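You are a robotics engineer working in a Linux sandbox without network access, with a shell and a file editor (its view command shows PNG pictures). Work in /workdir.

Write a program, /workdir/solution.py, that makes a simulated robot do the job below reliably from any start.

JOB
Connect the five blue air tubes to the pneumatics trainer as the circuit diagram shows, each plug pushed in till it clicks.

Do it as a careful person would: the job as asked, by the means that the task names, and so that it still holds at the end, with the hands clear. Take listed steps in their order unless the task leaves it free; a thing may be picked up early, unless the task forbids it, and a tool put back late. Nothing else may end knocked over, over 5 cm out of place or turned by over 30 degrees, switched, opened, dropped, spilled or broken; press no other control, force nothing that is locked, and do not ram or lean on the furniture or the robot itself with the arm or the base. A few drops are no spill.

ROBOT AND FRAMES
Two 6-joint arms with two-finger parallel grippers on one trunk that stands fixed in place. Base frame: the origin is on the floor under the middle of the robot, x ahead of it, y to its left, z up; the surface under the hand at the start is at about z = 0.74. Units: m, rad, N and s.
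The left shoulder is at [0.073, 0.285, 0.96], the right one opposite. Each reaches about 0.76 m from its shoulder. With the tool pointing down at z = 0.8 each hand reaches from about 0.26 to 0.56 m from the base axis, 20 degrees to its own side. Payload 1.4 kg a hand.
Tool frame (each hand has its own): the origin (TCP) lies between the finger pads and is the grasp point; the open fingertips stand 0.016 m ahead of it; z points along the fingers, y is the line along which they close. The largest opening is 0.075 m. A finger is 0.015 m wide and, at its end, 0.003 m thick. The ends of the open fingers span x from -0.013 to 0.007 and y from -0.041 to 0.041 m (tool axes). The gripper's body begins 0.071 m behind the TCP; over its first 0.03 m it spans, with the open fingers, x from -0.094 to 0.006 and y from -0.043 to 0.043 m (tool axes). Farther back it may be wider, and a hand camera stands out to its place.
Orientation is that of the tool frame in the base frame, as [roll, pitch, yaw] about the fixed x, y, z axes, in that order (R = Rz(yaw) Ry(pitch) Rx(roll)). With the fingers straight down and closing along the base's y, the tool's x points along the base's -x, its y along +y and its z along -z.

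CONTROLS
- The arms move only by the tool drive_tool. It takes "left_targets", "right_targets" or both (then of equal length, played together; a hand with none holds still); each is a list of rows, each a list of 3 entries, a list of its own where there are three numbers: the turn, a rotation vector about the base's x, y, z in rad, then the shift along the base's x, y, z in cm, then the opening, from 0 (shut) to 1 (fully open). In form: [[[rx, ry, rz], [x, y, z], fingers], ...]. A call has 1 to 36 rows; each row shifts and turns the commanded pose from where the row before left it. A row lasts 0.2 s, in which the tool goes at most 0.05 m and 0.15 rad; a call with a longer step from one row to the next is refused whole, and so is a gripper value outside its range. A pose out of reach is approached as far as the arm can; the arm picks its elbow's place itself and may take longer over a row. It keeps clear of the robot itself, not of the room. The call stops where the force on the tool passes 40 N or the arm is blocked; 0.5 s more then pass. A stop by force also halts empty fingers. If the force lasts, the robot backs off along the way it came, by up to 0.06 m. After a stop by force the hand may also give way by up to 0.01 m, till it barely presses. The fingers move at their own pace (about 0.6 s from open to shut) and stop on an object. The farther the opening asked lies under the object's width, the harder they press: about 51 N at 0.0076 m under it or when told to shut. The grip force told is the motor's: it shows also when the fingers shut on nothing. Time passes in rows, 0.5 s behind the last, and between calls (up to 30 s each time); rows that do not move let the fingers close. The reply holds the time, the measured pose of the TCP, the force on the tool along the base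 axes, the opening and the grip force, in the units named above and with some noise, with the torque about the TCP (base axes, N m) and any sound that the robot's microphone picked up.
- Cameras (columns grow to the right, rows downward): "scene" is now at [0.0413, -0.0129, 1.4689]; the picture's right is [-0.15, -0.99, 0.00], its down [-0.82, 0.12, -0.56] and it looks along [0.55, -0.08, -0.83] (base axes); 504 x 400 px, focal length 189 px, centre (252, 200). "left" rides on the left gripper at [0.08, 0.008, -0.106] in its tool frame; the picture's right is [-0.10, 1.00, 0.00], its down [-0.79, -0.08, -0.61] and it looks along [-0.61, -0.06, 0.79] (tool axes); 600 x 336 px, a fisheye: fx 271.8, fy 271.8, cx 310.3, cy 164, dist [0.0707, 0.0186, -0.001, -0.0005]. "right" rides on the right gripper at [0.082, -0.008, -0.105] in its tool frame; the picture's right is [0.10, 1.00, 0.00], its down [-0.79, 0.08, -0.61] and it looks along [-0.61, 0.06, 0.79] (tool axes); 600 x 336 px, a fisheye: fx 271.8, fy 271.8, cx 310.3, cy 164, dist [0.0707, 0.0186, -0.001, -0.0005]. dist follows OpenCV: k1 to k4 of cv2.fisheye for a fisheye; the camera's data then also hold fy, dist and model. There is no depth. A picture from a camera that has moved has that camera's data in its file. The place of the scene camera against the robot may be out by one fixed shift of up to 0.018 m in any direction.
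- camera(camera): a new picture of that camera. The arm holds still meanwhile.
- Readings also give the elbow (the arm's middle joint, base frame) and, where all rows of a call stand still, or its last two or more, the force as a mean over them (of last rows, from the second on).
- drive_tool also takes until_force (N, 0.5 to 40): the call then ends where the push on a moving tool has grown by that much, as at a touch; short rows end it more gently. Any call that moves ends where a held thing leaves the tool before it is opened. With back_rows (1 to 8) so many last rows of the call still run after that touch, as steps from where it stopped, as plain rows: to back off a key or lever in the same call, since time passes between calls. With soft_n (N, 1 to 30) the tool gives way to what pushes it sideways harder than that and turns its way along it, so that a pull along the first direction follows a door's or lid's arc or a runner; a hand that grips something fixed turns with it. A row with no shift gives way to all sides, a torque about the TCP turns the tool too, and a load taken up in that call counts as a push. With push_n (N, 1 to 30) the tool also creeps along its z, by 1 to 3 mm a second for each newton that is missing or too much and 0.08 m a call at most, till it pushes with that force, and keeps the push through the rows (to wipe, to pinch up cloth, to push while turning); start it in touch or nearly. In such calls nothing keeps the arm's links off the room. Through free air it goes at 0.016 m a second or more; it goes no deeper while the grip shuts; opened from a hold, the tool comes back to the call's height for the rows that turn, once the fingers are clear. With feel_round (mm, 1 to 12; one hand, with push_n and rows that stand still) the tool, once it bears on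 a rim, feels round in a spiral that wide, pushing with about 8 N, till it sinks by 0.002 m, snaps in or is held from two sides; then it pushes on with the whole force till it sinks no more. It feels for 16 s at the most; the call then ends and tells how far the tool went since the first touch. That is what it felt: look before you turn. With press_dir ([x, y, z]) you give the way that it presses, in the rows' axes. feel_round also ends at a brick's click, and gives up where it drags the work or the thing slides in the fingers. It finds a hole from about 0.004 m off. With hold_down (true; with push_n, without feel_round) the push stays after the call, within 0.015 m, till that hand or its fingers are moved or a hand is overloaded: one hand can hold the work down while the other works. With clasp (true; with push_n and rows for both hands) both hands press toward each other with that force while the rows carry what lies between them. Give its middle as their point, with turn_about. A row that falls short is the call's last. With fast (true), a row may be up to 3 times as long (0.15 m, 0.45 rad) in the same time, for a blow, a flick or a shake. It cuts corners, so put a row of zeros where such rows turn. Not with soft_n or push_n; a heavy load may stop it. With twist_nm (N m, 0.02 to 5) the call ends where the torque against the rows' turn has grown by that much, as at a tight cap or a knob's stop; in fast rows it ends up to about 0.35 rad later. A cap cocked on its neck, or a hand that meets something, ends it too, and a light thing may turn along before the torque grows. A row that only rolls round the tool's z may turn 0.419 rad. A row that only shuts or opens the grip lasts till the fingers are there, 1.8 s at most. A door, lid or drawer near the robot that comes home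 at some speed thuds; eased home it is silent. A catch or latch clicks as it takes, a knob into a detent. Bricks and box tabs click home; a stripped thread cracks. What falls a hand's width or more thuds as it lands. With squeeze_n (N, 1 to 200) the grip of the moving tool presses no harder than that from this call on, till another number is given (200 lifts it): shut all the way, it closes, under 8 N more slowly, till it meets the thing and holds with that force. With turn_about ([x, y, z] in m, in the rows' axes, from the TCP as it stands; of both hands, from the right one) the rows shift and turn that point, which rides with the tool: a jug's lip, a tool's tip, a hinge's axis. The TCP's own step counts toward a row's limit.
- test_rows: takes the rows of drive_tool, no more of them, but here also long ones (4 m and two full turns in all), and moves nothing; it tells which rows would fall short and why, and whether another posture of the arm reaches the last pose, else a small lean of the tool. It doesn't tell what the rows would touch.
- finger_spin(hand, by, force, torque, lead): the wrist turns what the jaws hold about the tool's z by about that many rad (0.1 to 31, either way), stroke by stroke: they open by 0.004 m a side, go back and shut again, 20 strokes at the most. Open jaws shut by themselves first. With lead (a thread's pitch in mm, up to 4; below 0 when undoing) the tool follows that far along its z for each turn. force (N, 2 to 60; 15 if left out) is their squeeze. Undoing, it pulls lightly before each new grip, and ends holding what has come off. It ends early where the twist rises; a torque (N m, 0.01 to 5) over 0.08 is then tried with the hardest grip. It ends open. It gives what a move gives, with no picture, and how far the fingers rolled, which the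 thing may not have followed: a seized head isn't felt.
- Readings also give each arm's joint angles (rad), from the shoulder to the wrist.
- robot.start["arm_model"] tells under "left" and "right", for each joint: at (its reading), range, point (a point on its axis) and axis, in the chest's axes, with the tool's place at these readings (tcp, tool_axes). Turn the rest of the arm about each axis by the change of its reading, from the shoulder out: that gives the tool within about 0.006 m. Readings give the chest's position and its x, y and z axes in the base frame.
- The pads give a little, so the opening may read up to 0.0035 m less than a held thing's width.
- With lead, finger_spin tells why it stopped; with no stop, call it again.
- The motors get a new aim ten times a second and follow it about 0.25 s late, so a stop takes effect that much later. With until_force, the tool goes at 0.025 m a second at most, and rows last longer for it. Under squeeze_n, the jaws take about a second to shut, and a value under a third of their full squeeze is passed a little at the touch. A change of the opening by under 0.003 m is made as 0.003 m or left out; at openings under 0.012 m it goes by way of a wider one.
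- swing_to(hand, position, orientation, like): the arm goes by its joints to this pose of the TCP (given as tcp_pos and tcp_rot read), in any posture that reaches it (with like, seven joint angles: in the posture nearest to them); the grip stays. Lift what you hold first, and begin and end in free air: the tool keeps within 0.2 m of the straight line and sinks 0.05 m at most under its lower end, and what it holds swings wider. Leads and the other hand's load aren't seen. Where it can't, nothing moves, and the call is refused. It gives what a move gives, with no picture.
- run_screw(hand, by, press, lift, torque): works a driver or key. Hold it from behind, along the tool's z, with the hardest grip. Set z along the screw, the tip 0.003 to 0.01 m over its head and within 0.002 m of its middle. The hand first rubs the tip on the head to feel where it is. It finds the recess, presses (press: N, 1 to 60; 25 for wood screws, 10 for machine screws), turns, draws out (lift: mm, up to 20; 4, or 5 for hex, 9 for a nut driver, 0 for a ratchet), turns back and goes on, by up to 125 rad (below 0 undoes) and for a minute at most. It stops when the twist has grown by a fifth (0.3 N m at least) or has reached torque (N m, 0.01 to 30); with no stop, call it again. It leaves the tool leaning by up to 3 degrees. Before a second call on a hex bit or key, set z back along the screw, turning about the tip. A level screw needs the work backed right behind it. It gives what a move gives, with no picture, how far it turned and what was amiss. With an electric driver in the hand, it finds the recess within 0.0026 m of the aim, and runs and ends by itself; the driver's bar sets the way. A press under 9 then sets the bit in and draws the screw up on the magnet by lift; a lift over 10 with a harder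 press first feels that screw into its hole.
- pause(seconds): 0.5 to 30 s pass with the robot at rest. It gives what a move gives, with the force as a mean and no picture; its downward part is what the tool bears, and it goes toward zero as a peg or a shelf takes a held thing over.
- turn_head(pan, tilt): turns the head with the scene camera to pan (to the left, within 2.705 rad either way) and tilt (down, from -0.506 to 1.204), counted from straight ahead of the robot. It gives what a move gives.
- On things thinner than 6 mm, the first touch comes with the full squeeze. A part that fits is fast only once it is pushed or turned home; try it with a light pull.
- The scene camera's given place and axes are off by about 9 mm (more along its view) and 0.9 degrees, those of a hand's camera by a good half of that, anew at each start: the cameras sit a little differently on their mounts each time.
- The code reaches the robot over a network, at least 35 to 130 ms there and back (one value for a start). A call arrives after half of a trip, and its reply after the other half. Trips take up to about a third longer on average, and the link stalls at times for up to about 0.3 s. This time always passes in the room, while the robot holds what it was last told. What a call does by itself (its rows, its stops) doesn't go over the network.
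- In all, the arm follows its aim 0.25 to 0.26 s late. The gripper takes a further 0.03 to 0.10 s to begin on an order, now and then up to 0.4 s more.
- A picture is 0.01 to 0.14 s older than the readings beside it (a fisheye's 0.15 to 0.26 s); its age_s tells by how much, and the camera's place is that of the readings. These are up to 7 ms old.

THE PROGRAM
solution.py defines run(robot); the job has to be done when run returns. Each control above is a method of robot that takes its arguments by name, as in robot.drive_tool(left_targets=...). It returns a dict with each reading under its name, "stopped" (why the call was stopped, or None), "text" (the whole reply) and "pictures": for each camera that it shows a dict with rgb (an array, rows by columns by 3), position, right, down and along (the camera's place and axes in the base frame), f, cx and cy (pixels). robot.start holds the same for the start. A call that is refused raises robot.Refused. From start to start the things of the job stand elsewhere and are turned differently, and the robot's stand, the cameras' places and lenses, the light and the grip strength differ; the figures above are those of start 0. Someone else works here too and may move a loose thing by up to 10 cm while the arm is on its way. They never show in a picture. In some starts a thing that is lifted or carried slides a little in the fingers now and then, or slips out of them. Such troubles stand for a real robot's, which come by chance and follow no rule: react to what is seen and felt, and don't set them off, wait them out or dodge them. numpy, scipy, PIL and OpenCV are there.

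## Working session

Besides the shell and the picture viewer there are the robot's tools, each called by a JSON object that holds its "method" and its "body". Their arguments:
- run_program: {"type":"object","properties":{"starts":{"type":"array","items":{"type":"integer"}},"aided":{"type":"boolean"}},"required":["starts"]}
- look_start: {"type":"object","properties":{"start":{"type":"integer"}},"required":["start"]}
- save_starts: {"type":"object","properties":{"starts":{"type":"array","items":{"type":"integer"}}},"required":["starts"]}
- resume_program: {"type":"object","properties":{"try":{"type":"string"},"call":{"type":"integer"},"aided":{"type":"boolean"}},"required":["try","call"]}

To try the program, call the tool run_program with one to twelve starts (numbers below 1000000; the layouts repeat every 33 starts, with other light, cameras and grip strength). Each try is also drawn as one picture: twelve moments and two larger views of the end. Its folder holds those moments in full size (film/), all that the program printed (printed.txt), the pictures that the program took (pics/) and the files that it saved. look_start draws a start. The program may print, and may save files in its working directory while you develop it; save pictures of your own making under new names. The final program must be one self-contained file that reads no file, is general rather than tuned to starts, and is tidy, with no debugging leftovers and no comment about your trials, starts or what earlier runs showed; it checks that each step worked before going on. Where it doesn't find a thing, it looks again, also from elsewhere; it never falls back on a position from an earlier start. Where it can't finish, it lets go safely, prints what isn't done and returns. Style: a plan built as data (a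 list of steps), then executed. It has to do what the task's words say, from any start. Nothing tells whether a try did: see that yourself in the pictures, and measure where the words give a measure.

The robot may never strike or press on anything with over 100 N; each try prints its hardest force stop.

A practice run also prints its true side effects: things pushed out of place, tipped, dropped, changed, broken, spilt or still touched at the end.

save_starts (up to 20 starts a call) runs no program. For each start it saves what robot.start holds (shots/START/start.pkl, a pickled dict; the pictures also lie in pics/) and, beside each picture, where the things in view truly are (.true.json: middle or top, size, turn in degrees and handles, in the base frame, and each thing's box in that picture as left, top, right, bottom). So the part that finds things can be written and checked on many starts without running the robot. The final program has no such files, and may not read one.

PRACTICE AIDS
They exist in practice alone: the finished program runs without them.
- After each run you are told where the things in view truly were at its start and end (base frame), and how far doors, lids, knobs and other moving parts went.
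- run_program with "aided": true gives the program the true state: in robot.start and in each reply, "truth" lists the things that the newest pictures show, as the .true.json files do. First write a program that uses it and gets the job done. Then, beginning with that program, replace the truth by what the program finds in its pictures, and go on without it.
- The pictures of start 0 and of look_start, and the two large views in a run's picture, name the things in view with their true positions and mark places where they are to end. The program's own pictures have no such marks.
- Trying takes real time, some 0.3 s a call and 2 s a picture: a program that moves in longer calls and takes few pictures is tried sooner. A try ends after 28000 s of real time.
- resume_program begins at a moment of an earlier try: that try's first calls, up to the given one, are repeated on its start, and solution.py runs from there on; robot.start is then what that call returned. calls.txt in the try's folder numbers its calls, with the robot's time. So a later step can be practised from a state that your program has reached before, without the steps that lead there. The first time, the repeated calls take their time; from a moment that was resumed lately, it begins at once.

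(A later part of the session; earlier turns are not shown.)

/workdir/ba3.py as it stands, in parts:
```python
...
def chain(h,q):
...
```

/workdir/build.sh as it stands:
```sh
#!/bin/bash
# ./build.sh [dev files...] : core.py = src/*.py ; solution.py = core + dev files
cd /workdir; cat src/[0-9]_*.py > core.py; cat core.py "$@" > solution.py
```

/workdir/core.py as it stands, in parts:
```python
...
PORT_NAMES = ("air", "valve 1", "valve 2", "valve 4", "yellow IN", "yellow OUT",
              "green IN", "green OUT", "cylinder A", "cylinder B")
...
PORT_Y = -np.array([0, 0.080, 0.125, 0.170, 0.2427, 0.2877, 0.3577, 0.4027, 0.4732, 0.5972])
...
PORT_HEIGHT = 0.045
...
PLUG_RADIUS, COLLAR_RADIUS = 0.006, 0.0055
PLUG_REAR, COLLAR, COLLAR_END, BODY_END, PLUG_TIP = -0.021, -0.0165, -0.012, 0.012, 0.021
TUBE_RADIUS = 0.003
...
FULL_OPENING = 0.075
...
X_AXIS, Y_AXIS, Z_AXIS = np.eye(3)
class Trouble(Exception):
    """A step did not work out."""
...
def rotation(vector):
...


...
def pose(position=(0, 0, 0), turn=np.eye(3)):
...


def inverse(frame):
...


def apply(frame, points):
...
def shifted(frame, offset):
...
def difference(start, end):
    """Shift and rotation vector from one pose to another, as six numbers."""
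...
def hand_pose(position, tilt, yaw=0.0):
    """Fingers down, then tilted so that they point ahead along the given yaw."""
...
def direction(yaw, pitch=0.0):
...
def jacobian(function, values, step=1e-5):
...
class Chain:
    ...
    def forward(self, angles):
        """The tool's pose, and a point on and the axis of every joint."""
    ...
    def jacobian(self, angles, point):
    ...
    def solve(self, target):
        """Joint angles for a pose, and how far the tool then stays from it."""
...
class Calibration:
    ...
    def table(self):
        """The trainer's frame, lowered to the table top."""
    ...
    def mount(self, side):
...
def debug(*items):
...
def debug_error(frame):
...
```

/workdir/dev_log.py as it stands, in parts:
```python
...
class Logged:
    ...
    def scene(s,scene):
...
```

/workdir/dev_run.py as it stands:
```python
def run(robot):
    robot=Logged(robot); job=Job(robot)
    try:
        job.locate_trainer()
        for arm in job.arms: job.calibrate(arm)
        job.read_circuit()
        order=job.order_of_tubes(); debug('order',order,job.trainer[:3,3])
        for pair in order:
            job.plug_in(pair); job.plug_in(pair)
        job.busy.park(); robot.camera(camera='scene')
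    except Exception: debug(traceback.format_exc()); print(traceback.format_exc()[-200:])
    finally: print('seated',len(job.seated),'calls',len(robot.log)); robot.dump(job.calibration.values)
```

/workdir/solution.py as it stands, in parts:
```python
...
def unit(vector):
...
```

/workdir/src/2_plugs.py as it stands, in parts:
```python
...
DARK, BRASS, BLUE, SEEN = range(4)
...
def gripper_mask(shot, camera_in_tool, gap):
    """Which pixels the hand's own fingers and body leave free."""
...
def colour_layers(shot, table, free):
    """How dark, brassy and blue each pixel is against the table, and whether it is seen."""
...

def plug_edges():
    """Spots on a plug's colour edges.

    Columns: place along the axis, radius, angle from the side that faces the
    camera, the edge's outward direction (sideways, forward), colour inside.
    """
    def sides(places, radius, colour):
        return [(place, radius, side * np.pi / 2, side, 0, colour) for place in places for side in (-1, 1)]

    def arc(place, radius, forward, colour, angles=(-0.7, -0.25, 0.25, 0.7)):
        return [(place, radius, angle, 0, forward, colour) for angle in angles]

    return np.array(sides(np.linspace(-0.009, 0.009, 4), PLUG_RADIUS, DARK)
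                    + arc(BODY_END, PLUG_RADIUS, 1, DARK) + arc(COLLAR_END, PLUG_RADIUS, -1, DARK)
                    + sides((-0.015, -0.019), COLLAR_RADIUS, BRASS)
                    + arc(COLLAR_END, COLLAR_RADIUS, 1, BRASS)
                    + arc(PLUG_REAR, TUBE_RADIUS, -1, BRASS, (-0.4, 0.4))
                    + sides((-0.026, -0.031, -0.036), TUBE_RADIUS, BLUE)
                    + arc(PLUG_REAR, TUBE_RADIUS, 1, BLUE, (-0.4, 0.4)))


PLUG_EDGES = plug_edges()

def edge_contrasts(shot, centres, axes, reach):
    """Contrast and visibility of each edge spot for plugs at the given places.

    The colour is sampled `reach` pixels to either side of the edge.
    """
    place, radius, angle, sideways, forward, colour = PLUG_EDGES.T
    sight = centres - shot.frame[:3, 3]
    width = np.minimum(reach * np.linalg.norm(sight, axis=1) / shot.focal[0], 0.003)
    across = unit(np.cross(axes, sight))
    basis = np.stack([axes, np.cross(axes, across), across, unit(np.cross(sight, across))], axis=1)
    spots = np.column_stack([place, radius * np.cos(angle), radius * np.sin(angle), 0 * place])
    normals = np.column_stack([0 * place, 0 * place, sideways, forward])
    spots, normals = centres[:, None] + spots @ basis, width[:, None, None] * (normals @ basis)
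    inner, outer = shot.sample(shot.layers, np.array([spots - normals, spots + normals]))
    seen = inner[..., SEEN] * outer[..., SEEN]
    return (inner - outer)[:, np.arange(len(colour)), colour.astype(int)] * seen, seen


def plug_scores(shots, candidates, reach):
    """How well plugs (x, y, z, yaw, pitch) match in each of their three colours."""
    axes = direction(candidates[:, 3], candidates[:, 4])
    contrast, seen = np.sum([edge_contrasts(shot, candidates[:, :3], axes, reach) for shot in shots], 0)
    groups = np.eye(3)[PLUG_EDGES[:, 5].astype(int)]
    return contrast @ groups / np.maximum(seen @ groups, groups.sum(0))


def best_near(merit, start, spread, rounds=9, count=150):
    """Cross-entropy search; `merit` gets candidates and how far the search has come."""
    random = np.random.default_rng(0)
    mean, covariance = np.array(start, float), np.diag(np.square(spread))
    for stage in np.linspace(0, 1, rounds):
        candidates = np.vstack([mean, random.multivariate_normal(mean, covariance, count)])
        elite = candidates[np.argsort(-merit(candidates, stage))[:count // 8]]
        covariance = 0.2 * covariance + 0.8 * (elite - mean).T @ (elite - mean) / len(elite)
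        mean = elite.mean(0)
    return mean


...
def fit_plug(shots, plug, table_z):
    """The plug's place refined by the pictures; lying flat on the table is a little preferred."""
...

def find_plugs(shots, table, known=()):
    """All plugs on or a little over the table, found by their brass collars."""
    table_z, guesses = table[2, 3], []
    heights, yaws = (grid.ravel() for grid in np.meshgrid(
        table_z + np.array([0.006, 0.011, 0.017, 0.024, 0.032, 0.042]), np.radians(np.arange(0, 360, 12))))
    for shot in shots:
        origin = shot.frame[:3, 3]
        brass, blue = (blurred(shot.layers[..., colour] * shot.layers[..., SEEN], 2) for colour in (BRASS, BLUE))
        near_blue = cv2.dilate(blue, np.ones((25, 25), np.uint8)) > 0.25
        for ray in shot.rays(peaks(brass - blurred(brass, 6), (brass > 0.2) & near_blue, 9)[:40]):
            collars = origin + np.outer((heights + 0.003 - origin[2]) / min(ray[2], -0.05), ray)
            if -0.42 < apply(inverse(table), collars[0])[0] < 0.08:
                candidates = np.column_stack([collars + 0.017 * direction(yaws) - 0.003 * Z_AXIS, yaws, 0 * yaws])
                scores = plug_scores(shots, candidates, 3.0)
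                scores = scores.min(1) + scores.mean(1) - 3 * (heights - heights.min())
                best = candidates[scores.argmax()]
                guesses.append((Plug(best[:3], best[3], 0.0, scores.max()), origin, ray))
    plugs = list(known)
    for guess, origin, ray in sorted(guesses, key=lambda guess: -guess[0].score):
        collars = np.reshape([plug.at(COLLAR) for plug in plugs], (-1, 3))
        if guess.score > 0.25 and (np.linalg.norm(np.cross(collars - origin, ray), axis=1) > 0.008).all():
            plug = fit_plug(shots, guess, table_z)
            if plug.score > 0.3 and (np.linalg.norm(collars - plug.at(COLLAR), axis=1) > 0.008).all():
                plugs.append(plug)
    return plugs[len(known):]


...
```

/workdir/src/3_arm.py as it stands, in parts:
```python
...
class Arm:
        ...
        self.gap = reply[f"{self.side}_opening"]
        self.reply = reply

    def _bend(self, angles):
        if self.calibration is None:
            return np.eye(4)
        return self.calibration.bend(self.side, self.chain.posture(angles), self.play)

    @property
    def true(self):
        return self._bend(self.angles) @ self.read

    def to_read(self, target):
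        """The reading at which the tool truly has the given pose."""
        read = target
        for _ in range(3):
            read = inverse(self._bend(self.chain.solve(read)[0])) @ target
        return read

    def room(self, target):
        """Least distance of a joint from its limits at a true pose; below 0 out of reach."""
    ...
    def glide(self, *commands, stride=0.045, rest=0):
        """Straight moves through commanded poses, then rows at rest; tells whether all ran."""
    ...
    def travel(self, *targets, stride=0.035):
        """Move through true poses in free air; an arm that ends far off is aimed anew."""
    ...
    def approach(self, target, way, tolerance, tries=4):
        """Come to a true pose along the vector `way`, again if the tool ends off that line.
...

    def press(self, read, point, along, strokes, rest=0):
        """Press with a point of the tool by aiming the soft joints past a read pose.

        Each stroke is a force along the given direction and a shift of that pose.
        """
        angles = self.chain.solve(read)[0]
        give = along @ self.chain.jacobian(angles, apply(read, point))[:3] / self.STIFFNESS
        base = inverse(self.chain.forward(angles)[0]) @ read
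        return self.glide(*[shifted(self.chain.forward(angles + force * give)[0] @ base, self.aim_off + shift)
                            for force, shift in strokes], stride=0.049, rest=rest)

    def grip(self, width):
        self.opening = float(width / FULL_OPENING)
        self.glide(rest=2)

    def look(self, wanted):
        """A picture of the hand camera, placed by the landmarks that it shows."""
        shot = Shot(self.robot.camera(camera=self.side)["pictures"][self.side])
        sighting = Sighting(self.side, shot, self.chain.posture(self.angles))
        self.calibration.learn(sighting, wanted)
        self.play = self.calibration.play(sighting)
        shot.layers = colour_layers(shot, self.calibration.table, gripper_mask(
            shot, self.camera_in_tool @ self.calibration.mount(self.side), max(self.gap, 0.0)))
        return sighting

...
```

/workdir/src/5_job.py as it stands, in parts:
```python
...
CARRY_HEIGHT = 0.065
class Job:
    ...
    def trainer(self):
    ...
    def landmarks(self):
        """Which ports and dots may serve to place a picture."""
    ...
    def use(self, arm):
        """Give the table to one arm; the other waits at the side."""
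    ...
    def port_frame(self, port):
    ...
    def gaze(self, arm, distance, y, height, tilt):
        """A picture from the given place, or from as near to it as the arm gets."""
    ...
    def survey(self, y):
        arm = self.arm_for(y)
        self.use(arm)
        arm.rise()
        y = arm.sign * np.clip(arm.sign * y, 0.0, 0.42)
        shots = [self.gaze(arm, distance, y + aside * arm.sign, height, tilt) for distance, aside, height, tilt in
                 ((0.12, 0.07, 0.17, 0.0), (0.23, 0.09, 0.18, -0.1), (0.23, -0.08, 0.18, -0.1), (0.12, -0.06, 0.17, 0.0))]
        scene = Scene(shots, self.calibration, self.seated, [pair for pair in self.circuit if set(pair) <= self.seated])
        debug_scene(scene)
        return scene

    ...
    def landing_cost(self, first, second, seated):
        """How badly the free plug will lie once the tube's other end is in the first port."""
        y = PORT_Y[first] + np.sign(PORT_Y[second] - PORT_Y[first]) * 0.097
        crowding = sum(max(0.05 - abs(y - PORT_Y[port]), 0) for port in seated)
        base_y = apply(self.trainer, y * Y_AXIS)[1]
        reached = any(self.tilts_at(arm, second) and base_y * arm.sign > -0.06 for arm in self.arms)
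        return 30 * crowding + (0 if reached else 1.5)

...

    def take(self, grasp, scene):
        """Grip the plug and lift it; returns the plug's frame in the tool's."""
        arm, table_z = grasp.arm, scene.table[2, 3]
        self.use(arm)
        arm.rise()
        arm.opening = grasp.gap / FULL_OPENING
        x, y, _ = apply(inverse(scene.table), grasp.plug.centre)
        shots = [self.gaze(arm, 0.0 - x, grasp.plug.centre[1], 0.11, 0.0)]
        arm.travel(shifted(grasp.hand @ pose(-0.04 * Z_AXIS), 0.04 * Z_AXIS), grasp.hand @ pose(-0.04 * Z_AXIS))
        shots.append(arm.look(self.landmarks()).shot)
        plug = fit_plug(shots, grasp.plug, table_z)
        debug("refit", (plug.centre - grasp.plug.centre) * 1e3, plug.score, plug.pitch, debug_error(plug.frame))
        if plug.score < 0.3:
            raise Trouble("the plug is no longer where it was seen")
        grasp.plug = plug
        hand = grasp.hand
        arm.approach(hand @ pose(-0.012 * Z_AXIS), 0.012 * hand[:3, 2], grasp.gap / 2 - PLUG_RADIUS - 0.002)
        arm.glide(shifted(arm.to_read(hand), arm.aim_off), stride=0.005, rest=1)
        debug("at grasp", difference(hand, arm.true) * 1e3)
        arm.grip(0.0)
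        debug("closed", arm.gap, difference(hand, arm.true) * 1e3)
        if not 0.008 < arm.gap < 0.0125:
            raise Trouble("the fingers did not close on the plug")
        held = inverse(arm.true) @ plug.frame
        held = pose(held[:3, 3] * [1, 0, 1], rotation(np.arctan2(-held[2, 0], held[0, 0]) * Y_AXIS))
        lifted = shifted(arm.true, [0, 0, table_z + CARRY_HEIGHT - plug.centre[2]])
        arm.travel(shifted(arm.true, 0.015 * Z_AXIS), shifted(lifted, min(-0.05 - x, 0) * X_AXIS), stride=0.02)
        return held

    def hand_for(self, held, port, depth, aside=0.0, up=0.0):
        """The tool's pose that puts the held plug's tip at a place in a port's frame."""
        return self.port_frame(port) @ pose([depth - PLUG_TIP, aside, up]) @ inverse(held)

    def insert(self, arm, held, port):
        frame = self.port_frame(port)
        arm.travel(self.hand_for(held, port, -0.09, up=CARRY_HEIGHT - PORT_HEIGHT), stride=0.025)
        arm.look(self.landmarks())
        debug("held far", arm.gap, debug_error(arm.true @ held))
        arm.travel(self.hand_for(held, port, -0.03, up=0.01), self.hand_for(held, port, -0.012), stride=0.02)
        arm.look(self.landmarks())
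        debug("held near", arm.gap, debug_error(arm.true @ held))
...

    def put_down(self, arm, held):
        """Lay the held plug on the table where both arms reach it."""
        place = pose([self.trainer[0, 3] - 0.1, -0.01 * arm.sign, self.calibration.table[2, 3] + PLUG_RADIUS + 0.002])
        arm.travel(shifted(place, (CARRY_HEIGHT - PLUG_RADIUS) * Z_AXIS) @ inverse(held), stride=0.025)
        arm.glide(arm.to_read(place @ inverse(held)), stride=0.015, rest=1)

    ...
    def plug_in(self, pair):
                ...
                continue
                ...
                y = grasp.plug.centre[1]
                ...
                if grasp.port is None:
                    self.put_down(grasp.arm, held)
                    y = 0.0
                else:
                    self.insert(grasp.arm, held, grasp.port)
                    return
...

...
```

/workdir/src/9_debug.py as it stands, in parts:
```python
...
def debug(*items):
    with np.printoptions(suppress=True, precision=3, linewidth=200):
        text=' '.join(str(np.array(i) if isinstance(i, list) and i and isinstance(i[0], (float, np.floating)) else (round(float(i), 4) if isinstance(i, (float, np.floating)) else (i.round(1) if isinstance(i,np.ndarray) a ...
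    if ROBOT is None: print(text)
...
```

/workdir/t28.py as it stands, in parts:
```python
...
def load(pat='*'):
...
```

View /workdir/v/a.png

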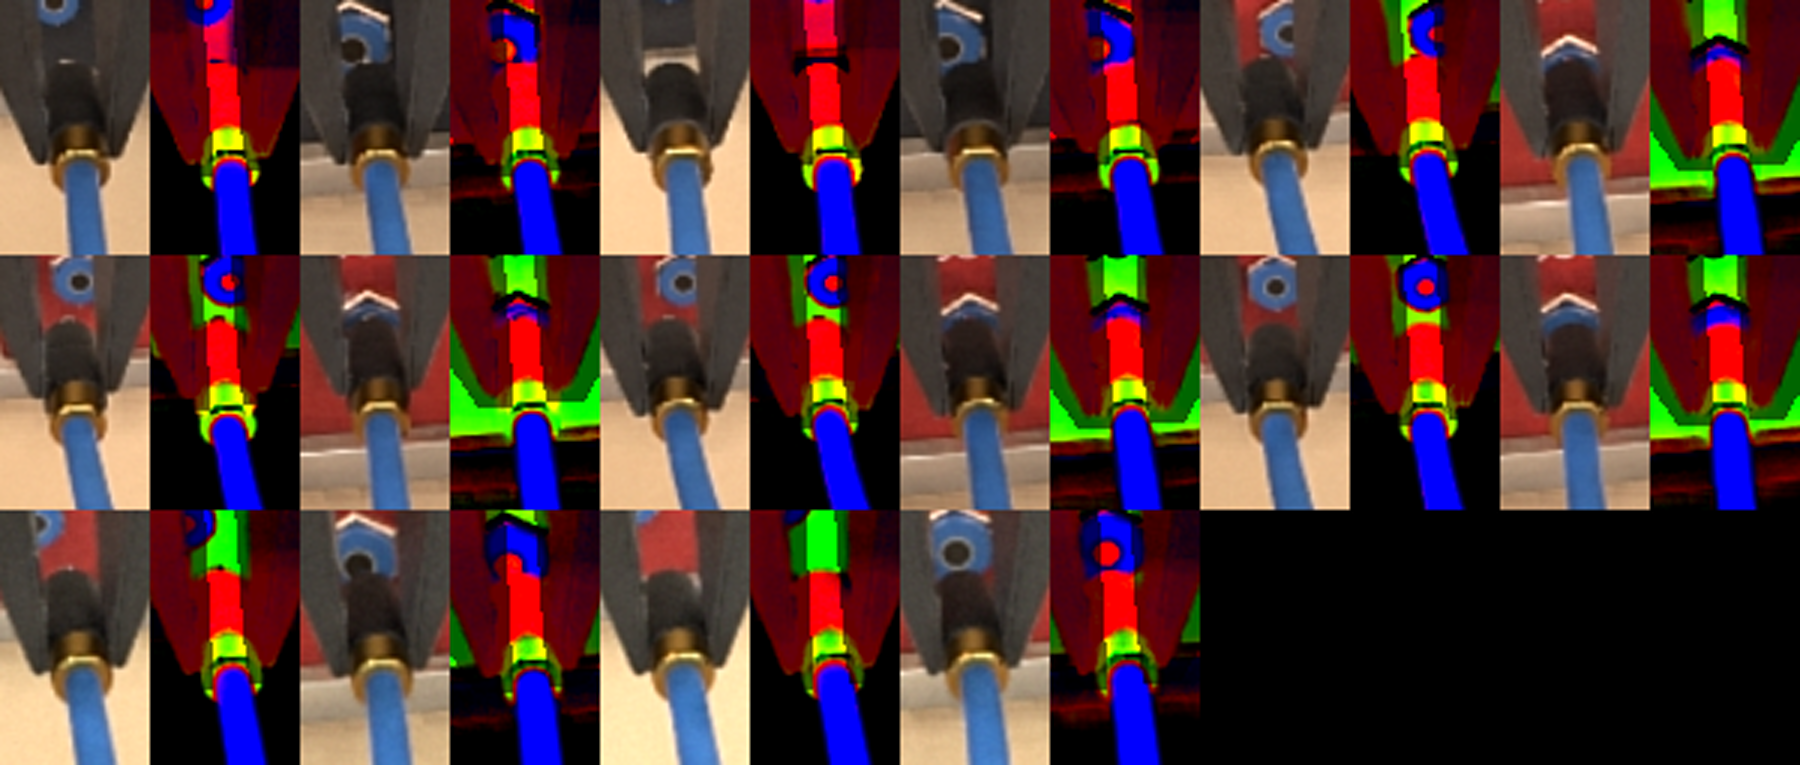

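```bash
cd /workdir; python - <<'E'
s=open('src/2_plugs.py').read()
a=s.index("def plug_edges():"); b=s.index("def edge_contrasts(")
s=s[:a]+'''def side_spots(places, radius, colour):
    return [(place, radius, side * np.pi / 2, side, 0, colour) for place in places for side in (-1, 1)]


def arc_spots(place, radius, forward, colour, angles=(-0.7, -0.25, 0.25, 0.7)):
    return [(place, radius, angle, 0, forward, colour) for angle in angles]


# Spots on a plug's colour edges: place along the axis, radius, angle from the side
# that faces the camera, the edge's outward direction (sideways, forward), colour inside.
LYING_EDGES = np.array(side_spots(np.linspace(-0.009, 0.009, 4), PLUG_RADIUS, DARK)
                       + arc_spots(BODY_END, PLUG_RADIUS, 1, DARK)
                       + arc_spots(COLLAR_END, PLUG_RADIUS, -1, DARK)
                       + side_spots((-0.015, -0.019), COLLAR_RADIUS, BRASS)
                       + arc_spots(COLLAR_END, COLLAR_RADIUS, 1, BRASS)
                       + arc_spots(PLUG_REAR, TUBE_RADIUS, -1, BRASS, (-0.4, 0.4))
                       + side_spots((-0.026, -0.031, -0.036), TUBE_RADIUS, BLUE)
                       + arc_spots(PLUG_REAR, TUBE_RADIUS, 1, BLUE, (-0.4, 0.4)))
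HELD_EDGES = np.array(arc_spots(BODY_END, PLUG_RADIUS, 1, DARK, (-0.6, -0.45, -0.3, 0.3, 0.45, 0.6))
                      + arc_spots(COLLAR_END, COLLAR_RADIUS, 1, BRASS, np.linspace(-0.6, 0.6, 6))
                      + side_spots((-0.025,), TUBE_RADIUS, BLUE)
                      + arc_spots(PLUG_REAR, TUBE_RADIUS, 1, BLUE, np.linspace(-0.7, 0.7, 6)))


'''+s[b:]
s=s.replace("def edge_contrasts(shot, centres, axes, reach):","def edge_contrasts(shot, edges, centres, axes, reach):").replace("colour = PLUG_EDGES.T","colour = edges.T")
a=s.index("def plug_scores("); b=s.index("def best_near(")
s=s[:a]+'''def plug_scores(shots, candidates, reach, edges=LYING_EDGES):
    """How well plugs (x, y, z, yaw, pitch) match in each of their three colours."""
    centres, axes = candidates[:, :3], direction(candidates[:, 3], candidates[:, 4])
    contrast, seen = np.sum([edge_contrasts(shot, edges, centres, axes, reach) for shot in shots], 0)
    groups = np.eye(3)[edges[:, 5].astype(int)]
    return contrast @ groups / np.maximum(seen @ groups, groups.sum(0))


'''+s[b:]
s=s.replace('''def find_plugs(''','''def fit_held_plug(shot, expected, weights):
    """The plug between the fingers: it can only have slid or tipped in their plane.

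    Returns its frame and the scores of its three colours.
    """
    yaw, pitch = np.arctan2(expected[1, 0], expected[0, 0]), np.arcsin(expected[2, 0])

    def placed(moves):
        centres = expected[:3, 3] + moves[:, :2] @ expected[:3, [0, 2]].T
        return np.column_stack([centres, np.full(len(moves), yaw), pitch + moves[:, 2]])

    def merit(moves, stage):
        surprise = np.log1p(np.square(moves / [0.002, 0.002, 0.06]).sum(1))
        return plug_scores([shot], placed(moves), 5 - 3.5 * stage, HELD_EDGES) @ weights - 0.03 * surprise

    move = best_near(merit, np.zeros(3), [0.004, 0.004, 0.15], count=400)
    return (expected @ pose([move[0], 0, move[1]], rotation(-move[2] * Y_AXIS)),
            plug_scores([shot], placed(move[None]), 2.5, HELD_EDGES)[0])


def find_plugs(''')
open('src/2_plugs.py','w').write(s)

s=open('src/3_arm.py').read()
s=s.replace('''    def look(self, wanted):''','''    def look(self, wanted, holding=False):''')
s=s.replace('''        shot.layers = colour_layers(shot, self.calibration.table, gripper_mask(
            shot, self.camera_in_tool @ self.calibration.mount(self.side), max(self.gap, 0.0)))
''','''        free = gripper_mask(shot, self.camera_in_tool @ self.calibration.mount(self.side), self.gap)
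        shot.layers = colour_layers(shot, self.calibration.table, free)
        if holding:
            shot.layers[..., SEEN] = 1
''')
open('src/3_arm.py','w').write(s)

s=open('src/5_job.py').read()
a=s.index("    def take(self"); b=s.index("    def put_down(")
s=s[:a]+'''    def take(self, grasp, scene):
        """Grip the plug and lift it; returns the plug's frame in the tool's."""
        arm, table_z = grasp.arm, scene.table[2, 3]
        x, y, shots = apply(inverse(scene.table), grasp.plug.centre)[0], grasp.plug.centre[1], scene.shots
        arm.opening = grasp.gap / FULL_OPENING
        if arm is not self.busy:
            self.use(arm)
            shots = [self.gaze(arm, 0.08 - x, y + aside, 0.15, 0.0) for aside in (0.08 * arm.sign, -0.06 * arm.sign)]
        hover = grasp.hand @ pose(-0.04 * Z_AXIS)
        arm.travel(shifted(hover, 0.06 * Z_AXIS), hover)
        close_up = arm.look(self.landmarks()).shot
        plug = fit_plug(shots + [close_up], grasp.plug, table_z)
        still_there = plug_scores([close_up], np.r_[plug.centre, plug.yaw, plug.pitch][None], 2.5)[0]
        debug("refit", (plug.centre - grasp.plug.centre) * 1e3, plug.score, still_there, debug_error(plug.frame))
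        if np.median(still_there) < 0.25:
            raise Trouble("the plug is no longer where it was seen")
        grasp.plug = plug
        hand = grasp.hand
        arm.approach(hand @ pose(-0.012 * Z_AXIS), 0.012 * hand[:3, 2], grasp.gap / 2 - PLUG_RADIUS - 0.002)
        arm.glide(shifted(arm.to_read(hand), arm.aim_off), stride=0.005, rest=1)
        debug("at grasp", difference(hand, arm.true) * 1e3)
        arm.grip(0.0)
        debug("closed", arm.gap, difference(hand, arm.true) * 1e3)
        if not arm.holds_plug:
            raise Trouble("the fingers did not close on the plug")
        held = inverse(arm.true) @ plug.frame
        held = pose(held[:3, 3] * [1, 0, 1], rotation(np.arctan2(-held[2, 0], held[0, 0]) * Y_AXIS))
        lifted = shifted(arm.true, [0, 0, table_z + CARRY_HEIGHT - plug.centre[2]])
        arm.travel(shifted(arm.true, 0.015 * Z_AXIS), shifted(lifted, min(-0.05 - x, 0) * X_AXIS), stride=0.02)
        return held

    def hand_for(self, held, port, tip):
        """The tool's pose that puts the held plug's tip at a place in a port's frame."""
        return self.port_frame(port) @ pose(tip - PLUG_TIP * X_AXIS) @ inverse(held)

    def see_held(self, arm, held, weights):
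        shot = arm.look(self.landmarks(), holding=True).shot
        frame, scores = fit_held_plug(shot, arm.true @ held, weights)
        debug("held", arm.gap, debug_error(arm.true @ held), debug_error(frame), scores)
        if not arm.holds_plug or scores[BLUE] < 0.25:
            raise Trouble("the plug has slipped out of the fingers")
        return inverse(arm.true) @ frame

    def present(self, arm, held, port):
        """See against the table how the plug sits in the fingers, then bring it before the port."""
        for _ in range(3):
            over_table = apply(self.port_frame(port), [-0.14, 0, CARRY_HEIGHT + 0.015 - PORT_HEIGHT])
            arm.travel(hand_pose(over_table, 0.3, self.calibration.values[3]), stride=0.025)
            held = self.see_held(arm, held, [0.4, 0.25, 0.35])
            arm.travel(self.hand_for(held, port, [-0.035, 0, 0.012]), self.hand_for(held, port, [-0.012, 0, 0]),
                       stride=0.02)
            again = self.see_held(arm, held, [0, 0.4, 0.6])
            if np.linalg.norm(apply(again, COLLAR * X_AXIS) - apply(held, COLLAR * X_AXIS)) < 0.001:
                break
        return held

    def insert(self, arm, held, port):
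        frame = self.port_frame(port)
        along = frame[:3, 0]

        def tip_place():
            return apply(inverse(frame) @ arm.true @ held, PLUG_TIP * X_AXIS)

        def press(read, forces):
            arm.press(read, apply(held, PLUG_TIP * X_AXIS), along, forces)

        def feel(aside, up):
            arm.approach(self.hand_for(held, port, [-0.002, aside, up]), 0.010 * along, 0.001, 3)
            press(arm.to_read(self.hand_for(held, port, [0, aside, up])), [1.5, 3, 5, 5])
            debug("probe", aside, up, tip_place() * 1e3)

        for aside, up in ((0, 0), (0, 0), (0, 0.003), (0, -0.003), (0.003, 0), (-0.003, 0)):
            held = self.present(arm, held, port)
            feel(aside, up)
            if np.linalg.norm(tip_place()[1:]) < 0.006:
                for peak in (22, 26):
                    before = tip_place()[0]
                    press(shifted(arm.read, 0.003 * along), [5, peak, peak, peak, 5])
                    snap = "snap" in arm.reply["text"]
                    debug("pulse", peak, tip_place() * 1e3, snap)
                    if snap:
                        self.seated.add(port)
                        return
                    if arm.reply["stopped"] or tip_place()[0] < before + 0.001:
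                        break
            arm.glide(arm.read, shifted(arm.read, -0.025 * along), stride=0.02)
        raise Trouble(f"the plug does not go into {PORT_NAMES[port]}")

'''+s[b:]
s=s.replace('''        y = arm.sign * np.clip(arm.sign * y, 0.0, 0.42)
''','''        outermost = self.port_frame(0 if arm.sign > 0 else -1)[1, 3] * arm.sign - 0.04
        y = arm.sign * np.clip(arm.sign * y, 0.0, max(outermost, 0.1))
''')
s=s.replace('''        return 30 * crowding + (0 if reached else 1.5)''','''        beyond = max(y, PORT_Y[-1] - y, 0)
        return 30 * crowding + 30 * beyond + (0 if reached else 1.5)''')
open('src/5_job.py','w').write(s)
s=open('src/3_arm.py').read()
a=s.index("    def press(self"); b=s.index("    def grip(self")
s=s[:a]+'''    def press(self, read, point, along, forces):
        """Press with a point of the tool by aiming the soft joints past a read pose.

        The force runs through the given values, as fast as the rows allow.
        """
        angles = self.chain.solve(read)[0]
        give = along @ self.chain.jacobian(angles, apply(read, point))[:3] / self.STIFFNESS
        base = inverse(self.chain.forward(angles)[0]) @ read

        def aim(force):
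            return shifted(self.chain.forward(angles + force * give)[0] @ base, self.aim_off)

        step = difference(aim(0), aim(1))
        per_row = min(0.046 / np.linalg.norm(step[:3]), 0.14 / np.linalg.norm(step[3:]))
        ramps = [np.linspace(start, end, int(abs(end - start) / per_row) + 2)[1:]
                 for start, end in zip(forces, forces[1:])]
        self.glide(*map(aim, np.concatenate([forces[:1], *ramps])), stride=0.049)

'''+s[b:]
s=s.replace('''    def to_read(self''','''    @property
    def holds_plug(self):
        return self.opening == 0 and 0.008 < self.gap < 0.0125

    def to_read(self''')
open('src/3_arm.py','w').write(s)
E
./build.sh dev_log.py dev_run.py; cat > t29.py <<'E'
from t28 import *
np.set_printoptions(suppress=True,linewidth=190,precision=1)
for h in load():
    s=h['s']; s.layers[...,3]=1; F=h['true']@h['held']; t=np.array(h['truth']['centre']); o=[]
    for d in([0,0,0],[0,0,0.004],[0,0,-0.004]):
        G,sc=fit_held_plug(s,shifted(F,d),[0.4,0.25,0.35]); o.append(np.r_[(G[:3,3]-t)[[0,2]]*1e3,np.degrees(np.arcsin(G[2,0]))])
    print(h['call'],(F[:3,3]-t)[[0,2]]*1e3,h['truth']['tilt']-90,*o,(sc*100).round())
E
python t29.py
```

```text
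56 [-0.1 -0.8] 1 [ 0.1 -1.1 -0.7] [-0.8 -0.6 -0.8] [ 2.1 -2.3 -0.5] [ 27.  99. 100.]
58 [-0.7 -1.2] 1 [-0.3 -1.   0.2] [-1.1 -0.6  0.1] [ 1.6 -2.1  0.7] [51. 99. 99.]
114 [ 5.3 -4.5] -2 [ 5.6 -4.2 -1.7] [ 3.8 -3.1 -2.2] [ 7.5 -5.3 -1.2] [ 89.  96. 100.]
116 [ 6.  -5.5] -1 [ 6.5 -5.   0.2] [ 5.3 -4.3 -0.1] [ 8.2 -5.9  0.5] [ 71.  99. 100.]
162 [-2.8 -1.1] 4 [-2.1  0.2  3.4] [-3.3  0.8  3.2] [ 0.1 -0.8  4. ] [ 81.  97. 100.]
164 [-3.3 -0.9] 4 [-3.1 -0.   3.2] [-4.8  0.8  2.9] [-2.5 -0.3  3.4] [87. 91. 94.]
230 [-1.4  0.5] 3 [-0.9  0.1  1.7] [-1.2  0.3  1.6] [ 1.7 -1.1  2.3] [66. 97. 98.]
232 [-2.1 -0.9] 4 [-1.3 -0.5  3.9] [-2.6  0.2  3.7] [ 1.4 -1.7  4.9] [ 87.  98. 100.]
301 [-2.  -0.8] 2 [-1.4 -0.4  1. ] [-2.3  0.1  0.7] [ 1.3 -1.6  1.6] [ 65.  96. 100.]
303 [-1.5 -2.2] 3 [-0.8 -1.5  2.8] [-1.9 -1.   2.6] [ 2.  -2.8  3.5] [88. 97. 99.]
380 [-1.2  0. ] 1 [-0.8 -0.4  0.1] [-1.3 -0.2 -0.4] [ 2.4 -2.   0.4] [46. 95. 95.]
382 [-1.3 -0.9] 2 [-0.8 -1.3  1.2] [-0.8 -1.4  0.9] [ 1.8 -2.7  1.2] [ 91.  97. 100.]
56 [-1.2  0. ] 2 [-0.8  0.1  0.8] [-1.1  0.3  0.6] [ 1.4 -0.9  1.3] [ 85.  98. 100.]
58 [-1.8 -0.3] 2 [-1.3 -0.7  0.4] [-1.6 -0.5  0.3] [ 0.6 -1.6  0.7] [53. 93. 99.]
112 [ 0.9 -1.5] -1 [ 1.3 -0.8 -1.4] [ 0.2 -0.3 -1.8] [ 3.1 -1.7 -1. ] [ 95.  90. 100.]
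114 [ 0.1 -2. ] 0 [ 1.9 -2.3 -0.3] [ 4.6 -3.7  0.3] [ 6.1 -4.4  0.7] [ 96.  91. 100.]
142 [-2.4 -0.4] 0 [-1.6 -0.5 -2.4] [-2.2 -0.3 -3. ] [-0.1 -1.3 -2.4] [ 36.  97. 100.]
144 [-1.6 -1. ] 1 [-1.1 -0.5 -0.3] [-2.  -0.  -0.5] [ 0.4 -1.2 -0. ] [ 82.  95. 100.]
198 [ 5.5 -5.5] -1 [ 5.1 -4.7 -4.2] [ 3.3 -3.6 -4.2] [ 4.2 -4.7 -5.6] [ 7. 96. 94.]
200 [ 6.3 -6.2] -1 [ 7.1 -4.5  0.4] [ 5.5 -3.6  0.1] [ 7.6 -4.7  0.6] [50. 94. 98.]
```

```bash
cd /workdir; python - <<'E'
s=open('src/4_grasp.py').read()
s+='''class TipSearch:
    """Where the held plug's tip truly is against where it is thought to be, as weighted guesses.

    The camera leaves most doubt along its line of sight; each touch at the port narrows it.
    """

    MOUTH_RADIUS, FACE_RADIUS = 0.0025, 0.008
    MOUTH_DEPTH, FACE_DEPTH, WALL_DEPTH = 0.0039, 0.002, 0.013

    def __init__(self, sight, count=6000):
        random = np.random.default_rng(0)

        def scatter(usual, rare):
            spread = np.where(random.random((count, 1)) < 0.8, usual, rare)
            return spread * random.normal(size=spread.shape)

        self.errors = scatter([0.0012], [0.005]) * sight + scatter([0.0009] * 3, [0.0025] * 3)
        self.weights = np.full(count, 1 / count)

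    def _radii(self, tip):
        return np.linalg.norm((tip + self.errors)[:, 1:], axis=1)

    def _weigh(self, likelihood):
        self.weights = self.weights * likelihood / (self.weights @ likelihood)

    def chance(self, tip):
        """That the tip, thought to be at this place, is in the port's mouth."""
        return self.weights @ (self._radii(tip) < self.MOUTH_RADIUS)

    def best_aim(self):
        aims = -self.errors[np.random.default_rng(0).choice(len(self.weights), 150, p=self.weights)]
        near = self.weights * (self._radii(max(aims, key=self.chance)) < self.MOUTH_RADIUS)
        return -near @ self.errors / near.sum()

    def touched(self, tip):
        radii = self._radii(tip)
        depths = np.select([radii < self.MOUTH_RADIUS, radii < self.FACE_RADIUS],
                           [self.MOUTH_DEPTH, self.FACE_DEPTH], self.WALL_DEPTH)
        self._weigh(np.exp(-0.5 * ((tip[0] + self.errors[:, 0] - depths) / 0.0007) ** 2) + 0.003)

    def missed(self, tip):
        self._weigh(np.where(self._radii(tip) < self.MOUTH_RADIUS, 0.08, 1))


'''
open('src/4_grasp.py','w').write(s)
s=open('src/5_job.py').read()
a=s.index("    def insert(self"); b=s.index("    def put_down(")
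s=s[:a]+'''    def insert(self, arm, held, port):
        """Feel for the port's mouth and push; tells whether the plug clicked."""
        frame, tip = self.port_frame(port), apply(held, PLUG_TIP * X_AXIS)
        along = frame[:3, 0]

        def tip_place():
            return apply(inverse(frame) @ arm.true, tip)

        search = TipSearch(unit(tip_place() - (inverse(frame) @ arm.true @ arm.camera_in_tool)[:3, 3]))
        for _ in range(4):
            aim = search.best_aim()
            arm.approach(self.hand_for(held, port, aim - 0.002 * X_AXIS), 0.010 * along, 0.001, 3)
            arm.press(arm.to_read(self.hand_for(held, port, aim)), tip, along, [1.5, 3, 5, 5])
            touch = tip_place()
            search.touched(touch)
            debug("probe", aim * 1e3, touch * 1e3, search.chance(touch))
            if search.chance(touch) > 0.35:
                for force in (22, 26):
                    arm.press(shifted(arm.read, 0.003 * along), tip, along, [5, force, force, force, 5])
                    debug("pulse", force, tip_place() * 1e3, "snap" in arm.reply["text"])
                    if "snap" in arm.reply["text"]:
                        return True
                    if arm.reply["stopped"] or tip_place()[0] < touch[0] + 0.001:
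                        break
                search.missed(touch)
            arm.glide(arm.read, shifted(arm.read, -(0.015 + max(tip_place()[0], 0)) * along), stride=0.02)
            arm.travel(self.hand_for(held, port, aim - 0.012 * X_AXIS))
        return False

    def deliver(self, arm, held, port):
        for _ in range(3):
            held = self.present(arm, held, port)
            if self.insert(arm, held, port):
                self.seated.add(port)
                return
        self.put_down(arm, held, self.port_frame(port)[1, 3])
        raise Trouble(f"the plug does not go into {PORT_NAMES[port]}")

'''+s[b:]
s=s.replace('''    def put_down(self, arm, held):
        """Lay the held plug on the table where both arms reach it."""
        place = pose([self.trainer[0, 3] - 0.1, -0.01 * arm.sign, self''','''    def put_down(self, arm, held, y):
        """Lay the held plug on the table."""
        place = pose([self.trainer[0, 3] - 0.1, y, self''')
s=s.replace("self.put_down(grasp.arm, held)","self.put_down(grasp.arm, held, -0.01 * grasp.arm.sign)").replace("self.insert(grasp.arm, held, grasp.port)","self.deliver(grasp.arm, held, grasp.port)")
open('src/5_job.py','w').write(s)
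s=open('src/9_debug.py').read()
s=s.replace("abs(i).max()>0.7","abs(i).max()>1.01")
open('src/9_debug.py','w').write(s)
E
./build.sh dev_log.py dev_run.py; python -c "
import solution as s, numpy as np
t=s.TipSearch(np.array([.89,0,-.45])); print(t.best_aim()); 
for d in (.001,.002,.003,.004,.006,.008):
    t=s.TipSearch(np.array([.89,0,-.45])); p=np.array([d,0,0]); t.touched(p); print(d,t.chance(p),t.best_aim())
"
```

```text
[ 5.93938692e-06  1.68082059e-05 -4.45520824e-05]
0.001 0.7008060468055259 [-2.28197464e-03 -4.51568278e-05  8.28977120e-04]
0.002 0.8371826091788752 [-1.54648030e-03 -2.78581458e-05  4.76266755e-04]
0.003 0.8941209726886483 [-7.40557796e-04  6.27343171e-06  2.12155774e-04]
0.004 0.9140150130017539 [ 7.75439826e-05  6.41983770e-06 -2.80139597e-05]
0.006 0.8851186668523603 [ 1.76766135e-03  3.66343800e-06 -5.06400174e-04]
0.008 0.6899017355120456 [ 4.02342315e-03 -2.15497152e-05 -1.65173586e-03]
```

{"method": "run_program", "body": {"starts": [0,9,5,24], "aided": true}}

```text
start 0: the program ran to its end; ended at 619 s after 492 calls; force stops 0; side effects: none; picture: runs/022_start0/film.png
truly, at the start (base frame, m): blue air tube middle [0.329, 0.242, 0.744]; tube plug middle [0.438, 0.276, 0.746], turned -94.0 degrees; tube plug middle [0.432, 0.193, 0.746], turned -94.0 degrees; blue air tube middle [0.337, 0.069, 0.745]; tube plug middle [0.452, 0.058, 0.746], turned -116.0 degrees; tube plug middle [0.41, -0.017, 0.747], turned -117.0 degrees; blue air tube middle [0.417, -0.031, 0.744]; tube plug middle [0.522, 0.014, 0.746], turned -88.0 degrees; tube plug middle [0.524, -0.07, 0.746], turned -88.0 degrees; blue air tube middle [0.402, -0.141, 0.744]; tube plug middle [0.514, -0.117, 0.746], turned -100.0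 degrees; tube plug middle [0.5, -0.2, 0.746], turned -100.0 degrees; blue air tube middle [0.391, -0.369, 0.744]; tube plug middle [0.504, -0.36, 0.746], turned -107.0 degrees; tube plug middle [0.48, -0.44, 0.746], turned -107.0 degrees; circuit diagram middle [0.717, -0.091, 0.873], turned -93.0 degrees
truly, at the end (base frame, m): blue air tube middle [0.424, 0.165, 0.769]; tube plug middle [0.529, 0.205, 0.785], turned -90.0 degrees; tube plug middle [0.529, 0.125, 0.785], turned -90.0 degrees; blue air tube middle [0.435, -0.036, 0.774]; tube plug middle [0.528, 0.078, 0.785], turned -84.0 degrees; tube plug middle [0.528, -0.151, 0.785], turned -95.0 degrees; blue air tube middle [0.424, 0.0, 0.766]; tube plug middle [0.529, 0.035, 0.784], turned -91.0 degrees; tube plug middle [0.529, -0.038, 0.785], turned -90.0 degrees; blue air tube middle [0.431, -0.175, 0.765]; tube plug middle [0.528, -0.083, 0.784], turned -88.0 degrees; tube plug middle [0.528, -0.268, 0.784], turned -91.0 degrees; blue air tube middle [0.431, -0.296, 0.769]; tube plug middle [0.528, -0.199, 0.785], turned -87.0 degrees; tube plug middle [0.528, -0.392, 0.784], turned -92.0 degrees
seated 10 calls 493

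start 9: the program ran to its end; ended at 526 s after 410 calls; force stops 0; side effects: none; picture: runs/022_start9/film.png
truly, at the start (base frame, m): blue air tube middle [0.314, 0.141, 0.746]; tube plug middle [0.405, 0.208, 0.746], turned -76.0 degrees; tube plug middle [0.428, 0.129, 0.746], turned -74.0 degrees; blue air tube middle [0.383, 0.108, 0.744]; tube plug middle [0.493, 0.13, 0.746], turned -101.0 degrees; tube plug middle [0.481, 0.047, 0.746], turned -101.0 degrees; blue air tube middle [0.343, -0.06, 0.744]; tube plug middle [0.42, 0.024, 0.746], turned -64.0 degrees; tube plug middle [0.457, -0.051, 0.746], turned -64.0 degrees; blue air tube middle [0.347, -0.177, 0.744]; tube plug middle [0.462, -0.177, 0.746], turned -112.0 degrees; tube plug middle [0.43, -0.255, 0.746], turned -112.0 degrees; blue air tube middle [0.371, -0.407, 0.744]; tube plug middle [0.452, -0.327, 0.746], turned -67.0 degrees; tube plug middle [0.485, -0.404, 0.746], turned -67.0 degrees
truly, at the end (base frame, m): blue air tube middle [0.424, 0.215, 0.769]; tube plug middle [0.529, 0.255, 0.784], turned -91.0 degrees; tube plug middle [0.529, 0.175, 0.785], turned -90.0 degrees; blue air tube middle [0.437, 0.016, 0.768]; tube plug middle [0.528, 0.129, 0.785], turned -86.0 degrees; tube plug middle [0.528, -0.101, 0.785], turned -96.0 degrees; blue air tube middle [0.32, 0.028, 0.744]; tube plug middle [0.426, 0.08, 0.746], turned -87.0 degrees; tube plug middle [0.425, -0.032, 0.746], turned -99.0 degrees; blue air tube middle [0.424, 0.048, 0.769]; tube plug middle [0.529, 0.085, 0.785], turned -90.0 degrees; tube plug middle [0.529, 0.012, 0.784], turned -89.0 degrees; blue air tube middle [0.43, -0.125, 0.771]; tube plug middle [0.529, -0.033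, 0.785], turned -90.0 degrees; tube plug middle [0.529, -0.218, 0.785], turned -91.0 degrees; circuit diagram middle [0.722, 0.009, 0.873], turned -91.0 degrees
1544, in run
    job.plug_in(pair); job.plug_in(pair)
    ~~~~~~~~~~~^^^^^^
  File "solution.py", line 1482, in plug_in
    raise Trouble(f"no plug for {pair}")
<run_path>.Trouble: no plug for (7, 9)

seated 8 calls 411

start 5: the program ran to its end; ended at 379 s after 307 calls; force stops 0; side effects: none; picture: runs/022_start5/film.png
truly, at the start (base frame, m): blue air tube middle [0.315, 0.283, 0.744]; tube plug middle [0.42, 0.328, 0.746], turned -88.0 degrees; tube plug middle [0.422, 0.244, 0.746], turned -88.0 degrees; blue air tube middle [0.32, 0.161, 0.744]; tube plug middle [0.429, 0.192, 0.746], turned -96.0 degrees; tube plug middle [0.421, 0.108, 0.746], turned -96.0 degrees; blue air tube middle [0.369, -0.045, 0.744]; tube plug middle [0.46, 0.024, 0.746], turned -75.0 degrees; tube plug middle [0.483, -0.057, 0.746], turned -75.0 degrees; blue air tube middle [0.257, -0.083, 0.744]; tube plug middle [0.359, -0.053, 0.747], turned -93.0 degrees; tube plug middle [0.363, -0.087, 0.751], turned -72.0 degrees; blue air tube middle [0.254, -0.145, 0.743]; tube plug middle [0.364, -0.163, 0.746], turned -121.0 degrees; tube plug middle [0.332, -0.227, 0.746], turned -115.0 degrees
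truly, at the end (base frame, m): blue air tube middle [0.424, 0.265, 0.767]; tube plug middle [0.529, 0.305, 0.785], turned -90.0 degrees; tube plug middle [0.529, 0.225, 0.784], turned -89.0 degrees; blue air tube middle [0.32, 0.162, 0.744]; tube plug middle [0.429, 0.192, 0.746], turned -96.0 degrees; tube plug middle [0.423, 0.113, 0.746], turned -93.0 degrees; blue air tube middle [0.436, 0.071, 0.769]; tube plug middle [0.529, 0.179, 0.785], turned -88.0 degrees; tube plug middle [0.524, -0.048, 0.786], turned -104.0 degrees; blue air tube middle [0.316, 0.083, 0.75]; tube plug middle [0.413, 0.098, 0.752], turned 116.0 degrees; tube plug middle [0.418, 0.077, 0.763], turned 70.0 degrees; blue air tube middle [0.4, 0.11, 0.763]; tube plug middle [0.529, 0.135, 0.785], turned -90.0 degrees; tube plug middle [0.466, 0.018, 0.746], turned -118.0 degrees
b.plug_in(pair); job.plug_in(pair)
                       ~~~~~~~~~~~^^^^^^
  File "solution.py", line 1482, in plug_in
    raise Trouble(f"no plug for {pair}")
<run_path>.Trouble: no plug for (3, 4)

seated 5 calls 308

start 24: the program ran to its end; ended at 575 s after 459 calls; force stops 0; side effects: none; picture: runs/022_start24/film.png
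truly, at the start (base frame, m): blue air tube middle [0.295, 0.232, 0.744]; tube plug middle [0.364, 0.323, 0.746], turned -59.0 degrees; tube plug middle [0.408, 0.251, 0.746], turned -59.0 degrees; blue air tube middle [0.393, 0.006, 0.745]; tube plug middle [0.473, 0.079, 0.746], turned -63.0 degrees; tube plug middle [0.511, 0.005, 0.746], turned -63.0 degrees; blue air tube middle [0.329, -0.019, 0.752]; tube plug middle [0.427, 0.041, 0.746], turned -82.0 degrees; tube plug middle [0.439, -0.042, 0.746], turned -82.0 degrees; blue air tube middle [0.282, 0.021, 0.743]; tube plug middle [0.394, -0.001, 0.746], turned -123.0 degrees; tube plug middle [0.349, -0.071, 0.746], turned -123.0 degrees; blue air tube middle [0.325, -0.151, 0.744]; tube plug middle [0.439, -0.15, 0.746], turned -111.0 degrees; tube plug middle [0.409, -0.229, 0.746], turned -111.0 degrees; circuit diagram middle [0.702, 0.01, 0.873], turned -90.0 degrees
truly, at the end (base frame, m): blue air tube middle [0.424, 0.265, 0.767]; tube plug middle [0.529, 0.305, 0.784], turned -90.0 degrees; tube plug middle [0.529, 0.225, 0.785], turned -90.0 degrees; blue air tube middle [0.439, 0.067, 0.766]; tube plug middle [0.529, 0.179, 0.784], turned -88.0 degrees; tube plug middle [0.529, -0.052, 0.785], turned -93.0 degrees; blue air tube middle [0.423, 0.094, 0.776]; tube plug middle [0.529, 0.135, 0.784], turned -90.0 degrees; tube plug middle [0.529, 0.062, 0.785], turned -90.0 degrees; blue air tube middle [0.444, -0.065, 0.784]; tube plug middle [0.529, 0.017, 0.784], turned -91.0 degrees; tube plug middle [0.528, -0.168, 0.785], turned -91.0 degrees; blue air tube middle [0.432, -0.195, 0.768]; tube plug middle [0.529, -0.098, 0.785], turned -89.0 degrees; tube plug middle [0.528, -0.292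, 0.784], turned -92.0 degrees
seated 10 calls 460
```

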